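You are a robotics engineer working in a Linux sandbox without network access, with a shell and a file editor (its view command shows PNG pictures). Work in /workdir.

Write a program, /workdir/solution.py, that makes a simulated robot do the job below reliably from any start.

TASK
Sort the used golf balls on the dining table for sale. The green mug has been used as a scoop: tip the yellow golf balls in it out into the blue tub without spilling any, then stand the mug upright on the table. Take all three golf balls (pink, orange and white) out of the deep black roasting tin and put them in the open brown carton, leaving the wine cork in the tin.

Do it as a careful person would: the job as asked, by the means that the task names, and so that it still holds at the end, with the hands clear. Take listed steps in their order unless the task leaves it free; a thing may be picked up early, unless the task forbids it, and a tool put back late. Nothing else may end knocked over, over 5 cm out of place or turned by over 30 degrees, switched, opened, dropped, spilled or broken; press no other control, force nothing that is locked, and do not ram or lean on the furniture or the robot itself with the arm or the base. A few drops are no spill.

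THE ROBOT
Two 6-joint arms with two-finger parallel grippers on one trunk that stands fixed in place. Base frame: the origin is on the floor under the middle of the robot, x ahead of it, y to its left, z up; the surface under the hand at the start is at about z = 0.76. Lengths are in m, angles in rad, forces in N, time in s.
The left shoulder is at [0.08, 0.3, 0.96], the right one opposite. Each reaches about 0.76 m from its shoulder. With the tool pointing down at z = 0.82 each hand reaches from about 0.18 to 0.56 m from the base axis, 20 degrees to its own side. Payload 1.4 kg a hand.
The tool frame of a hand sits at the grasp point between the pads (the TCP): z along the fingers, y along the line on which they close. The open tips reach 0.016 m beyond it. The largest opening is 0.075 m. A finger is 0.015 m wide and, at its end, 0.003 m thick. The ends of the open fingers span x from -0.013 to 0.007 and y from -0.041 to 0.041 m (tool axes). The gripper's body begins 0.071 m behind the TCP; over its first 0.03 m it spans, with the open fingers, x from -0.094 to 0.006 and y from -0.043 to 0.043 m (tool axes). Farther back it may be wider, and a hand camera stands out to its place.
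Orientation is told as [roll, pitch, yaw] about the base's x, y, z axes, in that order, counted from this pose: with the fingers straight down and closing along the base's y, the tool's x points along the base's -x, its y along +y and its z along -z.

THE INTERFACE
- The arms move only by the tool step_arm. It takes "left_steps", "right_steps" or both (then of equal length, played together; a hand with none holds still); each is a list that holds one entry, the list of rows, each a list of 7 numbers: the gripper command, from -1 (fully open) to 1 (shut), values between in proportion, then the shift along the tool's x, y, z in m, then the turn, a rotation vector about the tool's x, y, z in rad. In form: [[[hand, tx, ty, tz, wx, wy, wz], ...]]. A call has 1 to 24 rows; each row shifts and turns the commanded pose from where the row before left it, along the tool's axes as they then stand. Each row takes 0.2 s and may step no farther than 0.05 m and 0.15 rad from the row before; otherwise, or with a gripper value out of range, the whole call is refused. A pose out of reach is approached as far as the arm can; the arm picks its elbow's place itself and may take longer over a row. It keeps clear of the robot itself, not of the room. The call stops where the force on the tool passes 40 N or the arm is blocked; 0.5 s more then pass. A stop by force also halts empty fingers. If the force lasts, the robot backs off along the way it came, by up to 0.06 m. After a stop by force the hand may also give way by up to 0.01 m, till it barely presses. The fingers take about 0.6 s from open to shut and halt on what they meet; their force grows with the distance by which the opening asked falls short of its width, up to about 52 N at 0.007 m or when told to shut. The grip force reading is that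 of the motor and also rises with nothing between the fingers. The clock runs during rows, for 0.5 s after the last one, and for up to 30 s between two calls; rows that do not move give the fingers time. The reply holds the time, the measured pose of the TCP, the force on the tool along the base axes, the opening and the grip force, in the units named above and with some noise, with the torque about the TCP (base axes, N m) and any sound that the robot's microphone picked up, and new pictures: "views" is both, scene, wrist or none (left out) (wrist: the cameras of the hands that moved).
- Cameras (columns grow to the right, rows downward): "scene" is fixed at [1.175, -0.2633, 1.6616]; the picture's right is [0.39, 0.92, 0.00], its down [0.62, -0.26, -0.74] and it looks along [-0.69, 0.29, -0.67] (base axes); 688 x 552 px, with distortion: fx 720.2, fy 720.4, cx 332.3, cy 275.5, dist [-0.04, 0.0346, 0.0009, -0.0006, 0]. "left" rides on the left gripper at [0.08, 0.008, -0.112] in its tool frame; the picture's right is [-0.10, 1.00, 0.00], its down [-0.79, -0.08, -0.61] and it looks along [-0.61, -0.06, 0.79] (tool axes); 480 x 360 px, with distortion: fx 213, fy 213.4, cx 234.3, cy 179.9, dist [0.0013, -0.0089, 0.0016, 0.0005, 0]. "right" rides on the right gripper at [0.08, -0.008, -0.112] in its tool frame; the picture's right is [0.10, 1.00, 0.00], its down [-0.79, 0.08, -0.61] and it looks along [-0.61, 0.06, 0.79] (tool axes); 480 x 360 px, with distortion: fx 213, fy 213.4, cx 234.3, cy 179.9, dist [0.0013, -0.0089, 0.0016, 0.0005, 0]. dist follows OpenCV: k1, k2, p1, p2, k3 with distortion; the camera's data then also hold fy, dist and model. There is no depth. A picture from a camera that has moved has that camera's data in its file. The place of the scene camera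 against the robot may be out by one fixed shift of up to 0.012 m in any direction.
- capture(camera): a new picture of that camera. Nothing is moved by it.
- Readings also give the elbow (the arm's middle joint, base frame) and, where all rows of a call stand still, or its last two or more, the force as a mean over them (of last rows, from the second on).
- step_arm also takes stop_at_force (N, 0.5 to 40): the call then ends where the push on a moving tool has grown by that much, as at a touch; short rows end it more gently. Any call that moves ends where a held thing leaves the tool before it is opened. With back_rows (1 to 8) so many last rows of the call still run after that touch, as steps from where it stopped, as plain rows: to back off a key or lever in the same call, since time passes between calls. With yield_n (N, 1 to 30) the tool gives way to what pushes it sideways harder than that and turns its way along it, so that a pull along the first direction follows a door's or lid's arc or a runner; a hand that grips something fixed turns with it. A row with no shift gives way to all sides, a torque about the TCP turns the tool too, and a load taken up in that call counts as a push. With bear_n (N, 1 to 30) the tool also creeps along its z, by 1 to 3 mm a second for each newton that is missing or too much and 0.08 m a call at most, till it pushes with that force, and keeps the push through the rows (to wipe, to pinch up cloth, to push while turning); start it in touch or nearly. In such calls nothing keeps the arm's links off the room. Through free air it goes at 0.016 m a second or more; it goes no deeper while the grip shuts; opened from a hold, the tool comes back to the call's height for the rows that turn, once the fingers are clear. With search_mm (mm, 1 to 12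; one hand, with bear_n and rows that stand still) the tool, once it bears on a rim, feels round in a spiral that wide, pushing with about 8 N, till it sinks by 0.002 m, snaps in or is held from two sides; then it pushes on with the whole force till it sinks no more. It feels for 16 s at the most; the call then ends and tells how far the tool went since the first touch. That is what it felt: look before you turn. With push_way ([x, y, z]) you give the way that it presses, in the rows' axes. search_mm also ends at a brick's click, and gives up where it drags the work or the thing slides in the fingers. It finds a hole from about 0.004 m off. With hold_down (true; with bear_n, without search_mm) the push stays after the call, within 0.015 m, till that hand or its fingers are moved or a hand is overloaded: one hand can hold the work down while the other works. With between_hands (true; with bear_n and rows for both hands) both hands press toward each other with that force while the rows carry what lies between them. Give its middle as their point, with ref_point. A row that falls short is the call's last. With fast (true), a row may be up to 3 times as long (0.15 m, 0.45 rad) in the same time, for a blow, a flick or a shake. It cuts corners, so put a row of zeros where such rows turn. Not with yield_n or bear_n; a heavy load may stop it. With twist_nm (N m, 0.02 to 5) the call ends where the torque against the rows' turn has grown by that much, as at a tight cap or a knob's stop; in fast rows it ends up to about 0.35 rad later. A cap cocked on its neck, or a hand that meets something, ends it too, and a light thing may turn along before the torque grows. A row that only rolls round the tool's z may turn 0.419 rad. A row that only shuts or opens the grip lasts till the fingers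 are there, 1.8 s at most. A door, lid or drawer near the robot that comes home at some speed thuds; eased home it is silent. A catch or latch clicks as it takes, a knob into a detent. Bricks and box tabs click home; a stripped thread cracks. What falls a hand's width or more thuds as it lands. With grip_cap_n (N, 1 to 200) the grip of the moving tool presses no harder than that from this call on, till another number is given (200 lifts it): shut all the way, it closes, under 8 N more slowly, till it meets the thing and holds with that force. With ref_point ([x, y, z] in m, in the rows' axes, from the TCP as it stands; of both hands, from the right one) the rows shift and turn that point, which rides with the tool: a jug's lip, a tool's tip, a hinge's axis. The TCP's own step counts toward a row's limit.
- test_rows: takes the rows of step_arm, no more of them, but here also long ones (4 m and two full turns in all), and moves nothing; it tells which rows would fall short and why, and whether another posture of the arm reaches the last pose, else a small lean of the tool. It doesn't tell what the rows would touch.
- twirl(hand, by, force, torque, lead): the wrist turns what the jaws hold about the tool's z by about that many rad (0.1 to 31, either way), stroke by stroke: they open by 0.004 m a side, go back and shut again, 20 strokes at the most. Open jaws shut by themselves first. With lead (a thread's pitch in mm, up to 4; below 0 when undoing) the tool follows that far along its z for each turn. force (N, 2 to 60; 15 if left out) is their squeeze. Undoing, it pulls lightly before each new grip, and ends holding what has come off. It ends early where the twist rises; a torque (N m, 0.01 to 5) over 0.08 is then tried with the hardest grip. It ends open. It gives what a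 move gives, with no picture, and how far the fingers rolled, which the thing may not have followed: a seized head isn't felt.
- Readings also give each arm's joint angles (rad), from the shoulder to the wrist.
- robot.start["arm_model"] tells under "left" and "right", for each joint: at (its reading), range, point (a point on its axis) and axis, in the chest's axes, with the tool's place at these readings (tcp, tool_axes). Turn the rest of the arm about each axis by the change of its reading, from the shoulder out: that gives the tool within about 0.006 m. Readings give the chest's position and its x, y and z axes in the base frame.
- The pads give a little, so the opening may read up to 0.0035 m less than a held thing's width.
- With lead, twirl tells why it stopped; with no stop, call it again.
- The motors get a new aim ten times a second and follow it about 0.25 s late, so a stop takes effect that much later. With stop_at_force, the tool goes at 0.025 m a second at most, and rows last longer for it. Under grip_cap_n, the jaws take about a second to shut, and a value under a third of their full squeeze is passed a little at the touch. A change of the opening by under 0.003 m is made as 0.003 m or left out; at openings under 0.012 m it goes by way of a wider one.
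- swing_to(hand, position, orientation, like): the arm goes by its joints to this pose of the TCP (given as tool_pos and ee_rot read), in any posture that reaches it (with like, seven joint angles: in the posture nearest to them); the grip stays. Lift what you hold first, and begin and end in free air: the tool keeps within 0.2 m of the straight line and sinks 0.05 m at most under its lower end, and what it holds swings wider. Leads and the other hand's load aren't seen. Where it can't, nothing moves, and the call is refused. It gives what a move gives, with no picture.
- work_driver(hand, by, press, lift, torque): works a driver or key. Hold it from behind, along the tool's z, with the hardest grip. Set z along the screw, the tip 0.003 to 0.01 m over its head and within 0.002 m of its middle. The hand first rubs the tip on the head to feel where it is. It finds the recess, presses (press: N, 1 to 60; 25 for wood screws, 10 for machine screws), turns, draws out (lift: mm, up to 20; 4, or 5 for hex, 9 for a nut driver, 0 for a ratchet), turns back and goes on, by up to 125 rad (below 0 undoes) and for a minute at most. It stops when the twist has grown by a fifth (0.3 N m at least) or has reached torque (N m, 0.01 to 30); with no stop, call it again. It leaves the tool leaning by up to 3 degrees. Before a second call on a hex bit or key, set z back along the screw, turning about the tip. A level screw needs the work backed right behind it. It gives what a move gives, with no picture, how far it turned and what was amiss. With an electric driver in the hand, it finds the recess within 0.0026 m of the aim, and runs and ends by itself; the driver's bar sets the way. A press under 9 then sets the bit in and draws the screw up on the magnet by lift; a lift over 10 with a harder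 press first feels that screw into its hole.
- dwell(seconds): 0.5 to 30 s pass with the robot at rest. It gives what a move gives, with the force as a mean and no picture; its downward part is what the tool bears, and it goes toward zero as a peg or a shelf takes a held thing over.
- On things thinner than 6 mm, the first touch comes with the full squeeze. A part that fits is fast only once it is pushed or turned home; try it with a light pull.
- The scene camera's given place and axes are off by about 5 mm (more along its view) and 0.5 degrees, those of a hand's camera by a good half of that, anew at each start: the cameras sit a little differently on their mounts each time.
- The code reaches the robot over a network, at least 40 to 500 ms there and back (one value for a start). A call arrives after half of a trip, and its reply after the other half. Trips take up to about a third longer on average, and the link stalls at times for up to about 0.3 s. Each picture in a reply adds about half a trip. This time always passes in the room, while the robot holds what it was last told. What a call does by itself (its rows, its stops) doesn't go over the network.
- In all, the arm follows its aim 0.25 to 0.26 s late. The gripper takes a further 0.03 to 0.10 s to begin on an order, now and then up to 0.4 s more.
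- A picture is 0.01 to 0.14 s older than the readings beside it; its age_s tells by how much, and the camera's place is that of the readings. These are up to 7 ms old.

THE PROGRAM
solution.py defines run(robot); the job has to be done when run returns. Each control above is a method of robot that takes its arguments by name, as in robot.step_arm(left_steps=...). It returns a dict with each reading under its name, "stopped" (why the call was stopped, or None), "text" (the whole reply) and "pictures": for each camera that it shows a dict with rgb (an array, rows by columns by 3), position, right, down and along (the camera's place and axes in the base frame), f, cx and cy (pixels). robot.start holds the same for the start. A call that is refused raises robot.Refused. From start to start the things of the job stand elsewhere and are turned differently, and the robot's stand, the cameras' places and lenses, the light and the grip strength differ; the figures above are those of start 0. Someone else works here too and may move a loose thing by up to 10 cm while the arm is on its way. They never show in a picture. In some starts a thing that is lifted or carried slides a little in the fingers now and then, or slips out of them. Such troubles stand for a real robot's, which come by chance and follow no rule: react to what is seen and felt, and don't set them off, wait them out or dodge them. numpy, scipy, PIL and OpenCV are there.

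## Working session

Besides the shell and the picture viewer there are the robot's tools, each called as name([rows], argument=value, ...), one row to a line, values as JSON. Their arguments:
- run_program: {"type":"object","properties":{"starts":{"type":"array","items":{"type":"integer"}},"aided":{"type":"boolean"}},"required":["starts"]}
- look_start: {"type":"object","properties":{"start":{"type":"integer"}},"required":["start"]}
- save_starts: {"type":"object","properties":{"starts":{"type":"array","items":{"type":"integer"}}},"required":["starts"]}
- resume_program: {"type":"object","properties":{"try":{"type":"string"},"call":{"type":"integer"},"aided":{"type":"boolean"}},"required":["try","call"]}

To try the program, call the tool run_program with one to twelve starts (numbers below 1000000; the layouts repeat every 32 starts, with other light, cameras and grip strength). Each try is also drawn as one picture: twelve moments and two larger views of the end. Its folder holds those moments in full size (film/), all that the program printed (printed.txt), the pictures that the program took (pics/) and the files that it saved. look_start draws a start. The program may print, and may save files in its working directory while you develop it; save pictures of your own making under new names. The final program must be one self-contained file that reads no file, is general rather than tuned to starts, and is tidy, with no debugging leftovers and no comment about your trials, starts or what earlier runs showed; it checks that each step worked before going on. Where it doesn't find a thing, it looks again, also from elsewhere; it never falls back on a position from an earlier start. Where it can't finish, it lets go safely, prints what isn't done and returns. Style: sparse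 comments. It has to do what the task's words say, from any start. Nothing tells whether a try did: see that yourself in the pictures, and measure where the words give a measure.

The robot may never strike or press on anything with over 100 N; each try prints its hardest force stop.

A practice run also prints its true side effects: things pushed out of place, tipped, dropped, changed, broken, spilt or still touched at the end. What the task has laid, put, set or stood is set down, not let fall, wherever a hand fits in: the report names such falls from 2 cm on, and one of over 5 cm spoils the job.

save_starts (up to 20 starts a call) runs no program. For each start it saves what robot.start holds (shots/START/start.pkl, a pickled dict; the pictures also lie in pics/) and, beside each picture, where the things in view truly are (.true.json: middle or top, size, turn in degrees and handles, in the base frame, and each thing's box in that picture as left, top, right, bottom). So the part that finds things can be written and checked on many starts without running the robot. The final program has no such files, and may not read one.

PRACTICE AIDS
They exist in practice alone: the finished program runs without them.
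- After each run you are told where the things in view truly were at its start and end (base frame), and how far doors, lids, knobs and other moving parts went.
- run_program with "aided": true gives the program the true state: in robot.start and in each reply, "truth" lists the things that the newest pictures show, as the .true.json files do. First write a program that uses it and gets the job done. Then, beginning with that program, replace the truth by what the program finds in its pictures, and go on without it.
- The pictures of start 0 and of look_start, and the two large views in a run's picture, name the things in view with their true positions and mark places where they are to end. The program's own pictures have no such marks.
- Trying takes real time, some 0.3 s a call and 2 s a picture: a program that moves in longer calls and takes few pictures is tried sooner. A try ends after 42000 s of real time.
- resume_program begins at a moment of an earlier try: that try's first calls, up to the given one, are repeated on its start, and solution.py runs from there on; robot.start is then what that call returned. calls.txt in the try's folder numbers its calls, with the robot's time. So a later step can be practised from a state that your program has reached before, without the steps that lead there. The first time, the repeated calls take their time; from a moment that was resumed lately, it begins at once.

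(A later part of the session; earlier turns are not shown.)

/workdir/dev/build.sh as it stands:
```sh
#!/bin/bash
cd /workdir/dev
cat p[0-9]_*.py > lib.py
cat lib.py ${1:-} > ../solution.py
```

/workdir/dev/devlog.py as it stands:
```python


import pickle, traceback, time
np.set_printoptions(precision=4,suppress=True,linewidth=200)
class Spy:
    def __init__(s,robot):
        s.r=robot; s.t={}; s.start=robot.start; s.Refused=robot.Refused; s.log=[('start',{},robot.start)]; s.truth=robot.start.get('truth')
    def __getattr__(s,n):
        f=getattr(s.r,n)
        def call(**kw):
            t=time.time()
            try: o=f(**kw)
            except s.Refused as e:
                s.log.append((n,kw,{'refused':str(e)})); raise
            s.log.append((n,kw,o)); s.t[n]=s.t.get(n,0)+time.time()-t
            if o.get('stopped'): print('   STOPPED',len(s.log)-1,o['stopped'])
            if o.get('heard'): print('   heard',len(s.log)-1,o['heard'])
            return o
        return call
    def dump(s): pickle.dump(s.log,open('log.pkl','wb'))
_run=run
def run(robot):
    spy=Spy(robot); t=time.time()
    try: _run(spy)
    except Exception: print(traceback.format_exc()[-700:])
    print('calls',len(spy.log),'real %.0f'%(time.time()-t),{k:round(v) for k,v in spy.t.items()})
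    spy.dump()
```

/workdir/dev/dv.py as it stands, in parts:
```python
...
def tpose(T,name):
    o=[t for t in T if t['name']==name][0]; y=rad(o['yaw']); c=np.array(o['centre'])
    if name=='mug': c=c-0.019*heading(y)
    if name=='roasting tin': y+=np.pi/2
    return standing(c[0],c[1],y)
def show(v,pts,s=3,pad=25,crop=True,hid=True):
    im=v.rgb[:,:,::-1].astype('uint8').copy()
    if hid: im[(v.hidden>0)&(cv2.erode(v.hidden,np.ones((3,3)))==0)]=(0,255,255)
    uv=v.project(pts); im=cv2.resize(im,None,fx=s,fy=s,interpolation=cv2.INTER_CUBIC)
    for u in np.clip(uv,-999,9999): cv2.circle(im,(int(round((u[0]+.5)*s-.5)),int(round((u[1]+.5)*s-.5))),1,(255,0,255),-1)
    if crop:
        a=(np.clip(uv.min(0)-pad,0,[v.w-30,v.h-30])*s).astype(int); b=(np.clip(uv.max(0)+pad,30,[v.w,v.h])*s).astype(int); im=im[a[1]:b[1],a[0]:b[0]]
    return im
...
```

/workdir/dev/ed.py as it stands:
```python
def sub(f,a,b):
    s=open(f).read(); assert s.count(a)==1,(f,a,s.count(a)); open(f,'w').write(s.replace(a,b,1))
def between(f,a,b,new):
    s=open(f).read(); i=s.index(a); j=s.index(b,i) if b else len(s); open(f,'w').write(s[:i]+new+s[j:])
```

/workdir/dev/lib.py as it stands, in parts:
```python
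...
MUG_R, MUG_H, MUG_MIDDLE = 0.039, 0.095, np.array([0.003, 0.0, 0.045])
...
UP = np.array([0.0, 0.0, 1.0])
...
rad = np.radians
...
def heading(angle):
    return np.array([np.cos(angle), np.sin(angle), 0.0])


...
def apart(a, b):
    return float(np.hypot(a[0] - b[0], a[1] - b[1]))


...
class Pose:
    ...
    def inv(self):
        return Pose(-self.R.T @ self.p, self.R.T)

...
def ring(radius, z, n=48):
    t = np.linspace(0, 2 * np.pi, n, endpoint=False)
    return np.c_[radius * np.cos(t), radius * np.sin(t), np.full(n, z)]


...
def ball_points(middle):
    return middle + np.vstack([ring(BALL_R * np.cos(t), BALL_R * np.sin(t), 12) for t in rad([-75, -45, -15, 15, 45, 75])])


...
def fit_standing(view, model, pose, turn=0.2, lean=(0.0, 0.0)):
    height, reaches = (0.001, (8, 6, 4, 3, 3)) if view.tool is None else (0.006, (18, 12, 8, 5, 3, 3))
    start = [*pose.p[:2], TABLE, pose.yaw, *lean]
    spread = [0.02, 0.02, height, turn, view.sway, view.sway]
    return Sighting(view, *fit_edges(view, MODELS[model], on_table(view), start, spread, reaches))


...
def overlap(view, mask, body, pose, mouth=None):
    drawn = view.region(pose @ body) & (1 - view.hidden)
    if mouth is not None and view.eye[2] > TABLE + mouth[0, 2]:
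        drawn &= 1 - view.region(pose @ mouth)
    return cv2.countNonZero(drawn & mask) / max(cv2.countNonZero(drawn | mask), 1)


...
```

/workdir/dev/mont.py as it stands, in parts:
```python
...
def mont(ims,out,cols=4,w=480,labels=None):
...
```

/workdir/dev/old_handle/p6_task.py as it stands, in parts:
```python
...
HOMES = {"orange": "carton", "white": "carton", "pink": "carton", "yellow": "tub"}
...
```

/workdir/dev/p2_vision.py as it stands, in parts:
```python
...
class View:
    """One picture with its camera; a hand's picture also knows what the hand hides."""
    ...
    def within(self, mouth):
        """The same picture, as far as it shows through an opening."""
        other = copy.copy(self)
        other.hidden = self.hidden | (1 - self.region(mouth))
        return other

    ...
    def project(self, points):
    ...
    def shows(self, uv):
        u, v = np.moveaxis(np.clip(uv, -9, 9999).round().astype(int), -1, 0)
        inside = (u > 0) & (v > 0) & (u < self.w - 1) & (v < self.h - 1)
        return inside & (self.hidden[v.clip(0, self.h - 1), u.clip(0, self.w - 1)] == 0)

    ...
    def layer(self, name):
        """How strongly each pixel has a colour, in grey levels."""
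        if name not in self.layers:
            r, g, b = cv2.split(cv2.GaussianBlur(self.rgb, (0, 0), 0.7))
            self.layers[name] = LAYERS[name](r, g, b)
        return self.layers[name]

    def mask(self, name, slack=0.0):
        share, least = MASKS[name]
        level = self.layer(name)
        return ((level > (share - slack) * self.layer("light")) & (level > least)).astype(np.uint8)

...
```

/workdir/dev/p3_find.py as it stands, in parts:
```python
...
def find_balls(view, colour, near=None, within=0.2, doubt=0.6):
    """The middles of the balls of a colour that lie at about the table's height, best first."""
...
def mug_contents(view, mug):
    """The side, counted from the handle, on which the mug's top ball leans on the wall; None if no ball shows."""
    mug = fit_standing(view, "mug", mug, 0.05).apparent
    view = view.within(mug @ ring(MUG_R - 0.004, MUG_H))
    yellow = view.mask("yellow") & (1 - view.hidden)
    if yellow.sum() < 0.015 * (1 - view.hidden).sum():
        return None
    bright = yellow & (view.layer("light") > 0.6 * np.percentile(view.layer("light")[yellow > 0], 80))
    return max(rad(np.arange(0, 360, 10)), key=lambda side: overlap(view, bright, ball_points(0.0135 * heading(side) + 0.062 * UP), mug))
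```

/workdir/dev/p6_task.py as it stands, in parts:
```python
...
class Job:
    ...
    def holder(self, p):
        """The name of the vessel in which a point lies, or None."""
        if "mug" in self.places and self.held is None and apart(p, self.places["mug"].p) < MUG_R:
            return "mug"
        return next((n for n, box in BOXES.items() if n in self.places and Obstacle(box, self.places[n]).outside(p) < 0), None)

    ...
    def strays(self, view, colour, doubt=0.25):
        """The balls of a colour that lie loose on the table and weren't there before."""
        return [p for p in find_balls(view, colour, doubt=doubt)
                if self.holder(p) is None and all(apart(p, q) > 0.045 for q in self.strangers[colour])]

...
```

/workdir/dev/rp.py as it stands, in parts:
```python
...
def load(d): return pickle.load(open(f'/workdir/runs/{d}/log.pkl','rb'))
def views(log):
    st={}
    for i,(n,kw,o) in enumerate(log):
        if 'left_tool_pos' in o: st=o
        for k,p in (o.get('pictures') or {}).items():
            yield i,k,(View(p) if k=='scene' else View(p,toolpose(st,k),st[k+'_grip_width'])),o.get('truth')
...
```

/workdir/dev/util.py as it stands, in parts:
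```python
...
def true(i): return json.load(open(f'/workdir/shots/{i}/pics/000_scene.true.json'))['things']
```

```bash
cd /workdir/dev; cat > t53.py <<'E'
from rp import *
ims=[];labs=[]
for d,i,vd,m,T in pickle.load(open('cases/contents.pkl','rb')):
    v=View.__new__(View); v.__dict__.update(vd); v.tool=Pose(*vd['tool']); m=Pose(*m)
    mug = fit_standing(v, "mug", m, 0.05).apparent
    view = v.within(mug @ ring(MUG_R - 0.004, MUG_H)); out=[]
    for slack in (0,.07,.14,.2):
        yellow = view.mask("yellow",slack) & (1 - view.hidden); sh=yellow.sum()/(1 - view.hidden).sum(); side=-1
        if sh>.015:
            bright = yellow & (view.layer("light") > 0.6 * np.percentile(view.layer("light")[yellow > 0], 80))
            side=max(np.arange(0, 360, 10), key=lambda side: overlap(view, bright, ball_points(0.0135 * heading(rad(side)) + 0.062 * UP), mug))
        out.append('%.3f %d'%(sh,side))
    print(d,i,out)
    ims.append(show(v,mug@ring(MUG_R,MUG_H,4),2,8)); labs.append(f'{d[9:]} {i}')
mont(ims,'m.png',8,200,labs)
E
python3 t53.py
```

```text
021_start102 9 ['0.293 70', '0.317 70', '0.335 80', '0.347 80']
021_start102 44 ['0.000 -1', '0.000 -1', '0.000 -1', '0.000 -1']
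021_start109 9 ['0.315 70', '0.330 80', '0.340 80', '0.348 80']
021_start109 42 ['0.000 -1', '0.000 -1', '0.000 -1', '0.000 -1']
021_start112 9 ['0.299 70', '0.317 70', '0.326 80', '0.332 80']
021_start112 48 ['0.000 -1', '0.000 -1', '0.000 -1', '0.000 -1']
021_start113 9 ['0.270 70', '0.289 70', '0.298 80', '0.305 80']
021_start113 48 ['0.000 -1', '0.000 -1', '0.000 -1', '0.000 -1']
021_start14 9 ['0.206 60', '0.238 60', '0.262 70', '0.273 70']
021_start14 42 ['0.000 -1', '0.000 -1', '0.000 -1', '0.000 -1']
021_start15 9 ['0.270 70', '0.293 80', '0.303 80', '0.308 80']
021_start15 46 ['0.000 -1', '0.000 -1', '0.000 -1', '0.000 -1']
021_start194816 9 ['0.251 70', '0.274 70', '0.280 80', '0.288 80']
021_start194816 46 ['0.000 -1', '0.000 -1', '0.000 -1', '0.000 -1']
021_start231119 9 ['0.292 70', '0.306 80', '0.313 80', '0.316 80']
021_start231119 48 ['0.000 -1', '0.000 -1', '0.000 -1', '0.000 -1']
021_start29 9 ['0.249 70', '0.273 70', '0.286 80', '0.293 80']
021_start29 43 ['0.000 -1', '0.000 -1', '0.000 -1', '0.000 -1']
021_start30006 9 ['0.132 60', '0.147 60', '0.158 60', '0.166 70']
021_start30006 37 ['0.153 60', '0.167 60', '0.175 60', '0.182 70']
021_start30006 77 ['0.131 60', '0.142 60', '0.156 70', '0.160 70']
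021_start30006 108 ['0.131 60', '0.143 60', '0.152 70', '0.161 70']
021_start30006 148 ['0.000 -1', '0.000 -1', '0.000 -1', '0.000 -1']
021_start400002 9 ['0.144 60', '0.153 60', '0.164 70', '0.170 70']
021_start400002 50 ['0.000 -1', '0.000 -1', '0.000 -1', '0.000 -1']
021_start70001 9 ['0.260 70', '0.273 70', '0.283 80', '0.290 80']
021_start70001 48 ['0.000 -1', '0.000 -1', '0.000 -1', '0.000 -1']
```

View /workdir/dev/m.png

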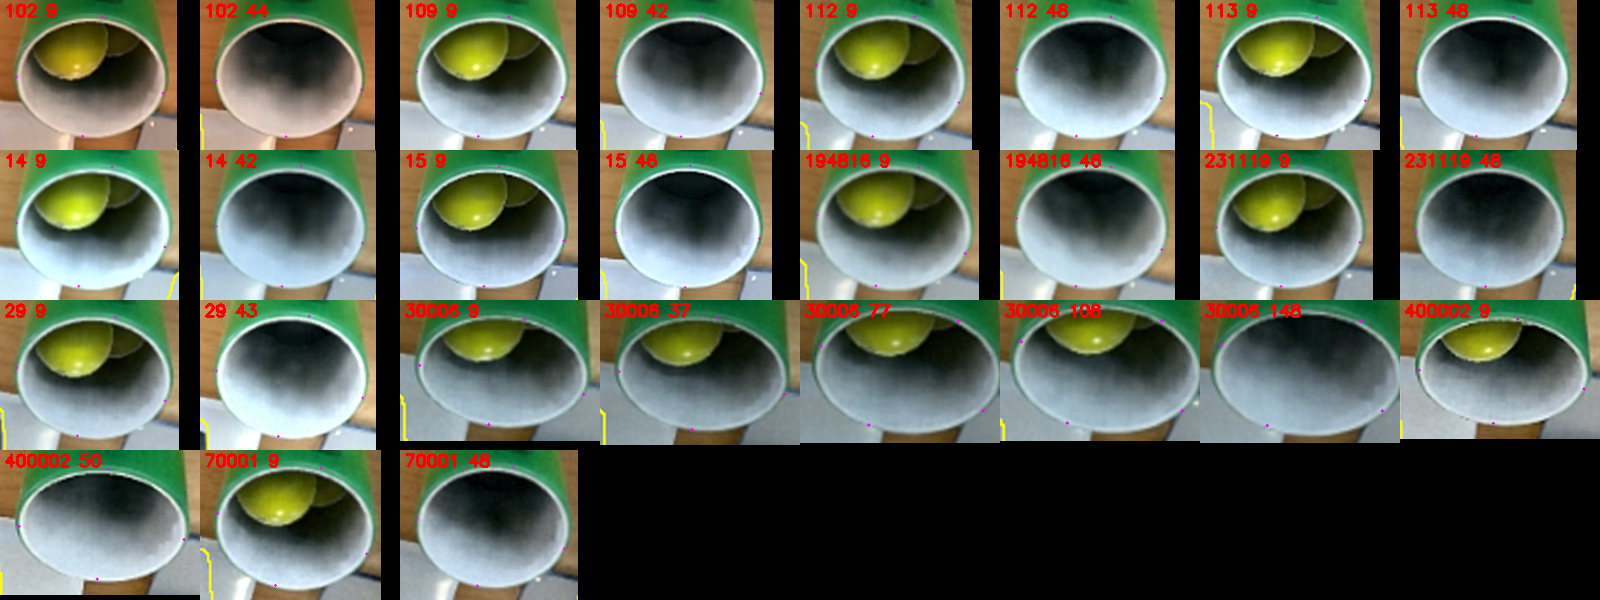

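```bash
cd /workdir/dev; python3 - <<'E'
from ed import *
sub('p3_find.py','yellow = view.mask("yellow") &','yellow = view.mask("yellow", 0.1) &')
E
./build.sh devlog.py
cat > t54.py <<'E'
from rp import *
for s in range(32):
    T=true(s); tin=tpose(T,'roasting tin')
    B=[np.array(t['centre']) for t in T if 'golf' in t['name']]
    print(s,tin.p[:2].round(2),[(b[:2].round(2),(tin.inv()@b)[:2].round(2)) for b in B if b[1]>tin.p[1]+.15])
E
python3 t54.py | head -12
cat > t55.py <<'E'
from rp import *
ims=[];labs=[]
for d in sys.argv[1:]:
    log=load(d); tin=tpose(log[0][2]['truth'],'roasting tin'); D=tin@[.187,.255,.024]; out=[]
    for i,k,v,T in [x for x in views(log) if x[1]=='left' and x[0]][:5]:
        uv=v.project(D)
        out.append((i,int(v.shows(uv)),[int(any(apart(p,D)<.07 for p in find_balls(v,'white',doubt=x))) for x in (.25,.35,.6)]))
    print(d,D[:2].round(2),out)
E
python3 t55.py $(ls ../runs | grep ^02[01])
```

```text
0 [0.49 0.22] []
1 [0.56 0.11] [(array([0.76, 0.35]), array([0.18, 0.26]))]
2 [0.55 0.2 ] [(array([0.73, 0.46]), array([0.19, 0.26]))]
3 [0.55 0.22] [(array([0.74, 0.47]), array([0.19, 0.26]))]
4 [0.48 0.21] [(array([0.65, 0.48]), array([0.19, 0.26]))]
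5 [0.51 0.2 ] [(array([0.71, 0.45]), array([0.19, 0.26]))]
6 [0.52 0.12] [(array([0.73, 0.36]), array([0.19, 0.26]))]
7 [0.5  0.24] []
8 [0.52 0.25] []
9 [0.55 0.18] [(array([0.76, 0.42]), array([0.19, 0.26]))]
10 [0.55 0.22] [(array([0.74, 0.47]), array([0.18, 0.26]))]
11 [0.51 0.24] []
020_start10 [0.75 0.47] [(82, 1, [0, 0, 0]), (85, 0, [0, 0, 0]), (88, 0, [0, 0, 0]), (91, 1, [0, 0, 0]), (93, 0, [0, 0, 0])]
020_start113 [0.64 0.52] [(68, 0, [0, 0, 0]), (71, 0, [0, 0, 0]), (74, 0, [0, 0, 0]), (77, 1, [1, 1, 1]), (79, 0, [0, 0, 0])]
020_start70106 [0.74 0.33] [(47, 1, [0, 0, 0]), (50, 0, [0, 0, 0]), (53, 0, [0, 0, 0]), (56, 1, [0, 0, 0]), (59, 1, [0, 0, 0])]
021_start102 [0.73 0.36] [(47, 1, [0, 0, 0]), (50, 0, [0, 0, 0]), (53, 0, [0, 0, 0]), (56, 1, [0, 0, 0]), (58, 1, [0, 0, 1])]
021_start109 [0.72 0.38] [(45, 1, [0, 0, 0]), (48, 0, [0, 0, 0]), (51, 0, [0, 0, 0]), (54, 1, [0, 0, 0]), (56, 0, [0, 0, 0])]
021_start112 [0.68 0.5 ] [(51, 0, [0, 0, 1]), (54, 0, [0, 0, 0]), (57, 0, [0, 0, 0]), (59, 0, [0, 0, 0]), (61, 1, [0, 0, 0])]
021_start113 [0.64 0.52] [(51, 0, [0, 0, 0]), (54, 0, [0, 0, 0]), (57, 0, [0, 0, 0]), (59, 0, [0, 0, 0]), (61, 1, [1, 1, 1])]
021_start14 [0.7  0.38] [(45, 1, [0, 0, 0]), (48, 0, [0, 0, 0]), (51, 0, [0, 0, 0]), (53, 0, [0, 0, 0]), (55, 1, [0, 0, 0])]
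021_start15 [0.76 0.36] [(49, 1, [0, 0, 0]), (52, 0, [0, 0, 0]), (55, 0, [0, 0, 0]), (58, 1, [0, 0, 0]), (61, 0, [0, 0, 1])]
021_start194816 [0.68 0.47] [(49, 1, [0, 0, 0]), (52, 0, [0, 0, 0]), (55, 0, [0, 0, 0]), (58, 1, [0, 0, 0]), (60, 0, [0, 0, 0])]
021_start231119 [0.76 0.36] [(51, 1, [1, 1, 1]), (54, 0, [0, 0, 0]), (57, 0, [0, 0, 0]), (60, 1, [0, 1, 1]), (65, 1, [0, 0, 1])]
021_start29 [0.62 0.55] [(46, 0, [0, 0, 0]), (49, 0, [0, 0, 0]), (52, 0, [0, 0, 0]), (55, 1, [0, 0, 0]), (57, 0, [0, 0, 0])]
021_start30006 [0.68 0.51] [(151, 0, [0, 0, 0]), (154, 0, [0, 0, 0]), (157, 0, [0, 0, 0]), (160, 1, [1, 1, 1]), (163, 0, [0, 0, 0])]
021_start400002 [0.73 0.46] [(53, 1, [0, 0, 0]), (56, 0, [0, 0, 0]), (59, 0, [0, 0, 0]), (62, 1, [0, 0, 0]), (64, 1, [0, 0, 0])]
021_start70001 [0.64 0.52] [(51, 0, [0, 0, 0]), (54, 0, [0, 0, 0]), (57, 0, [0, 0, 0]), (60, 1, [1, 1, 1]), (62, 0, [0, 0, 0])]
```

```bash
cd /workdir/dev; python3 - <<'E'
from ed import *
between('p6_task.py','    def strays(self','    def calibrate','''    def strays(self, view, colour, doubt=0.25):
        """The balls of a colour that lie loose on the table round their box and weren't there before."""
        home = self.places.get(HOMES[colour])
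        return [p for p in find_balls(view, colour, home and home.p, 0.42, doubt)
                if self.holder(p) is None and all(apart(p, q) > 0.045 for q in self.strangers[colour])]

''')
E
./build.sh devlog.py
```

```text
(no output)
```

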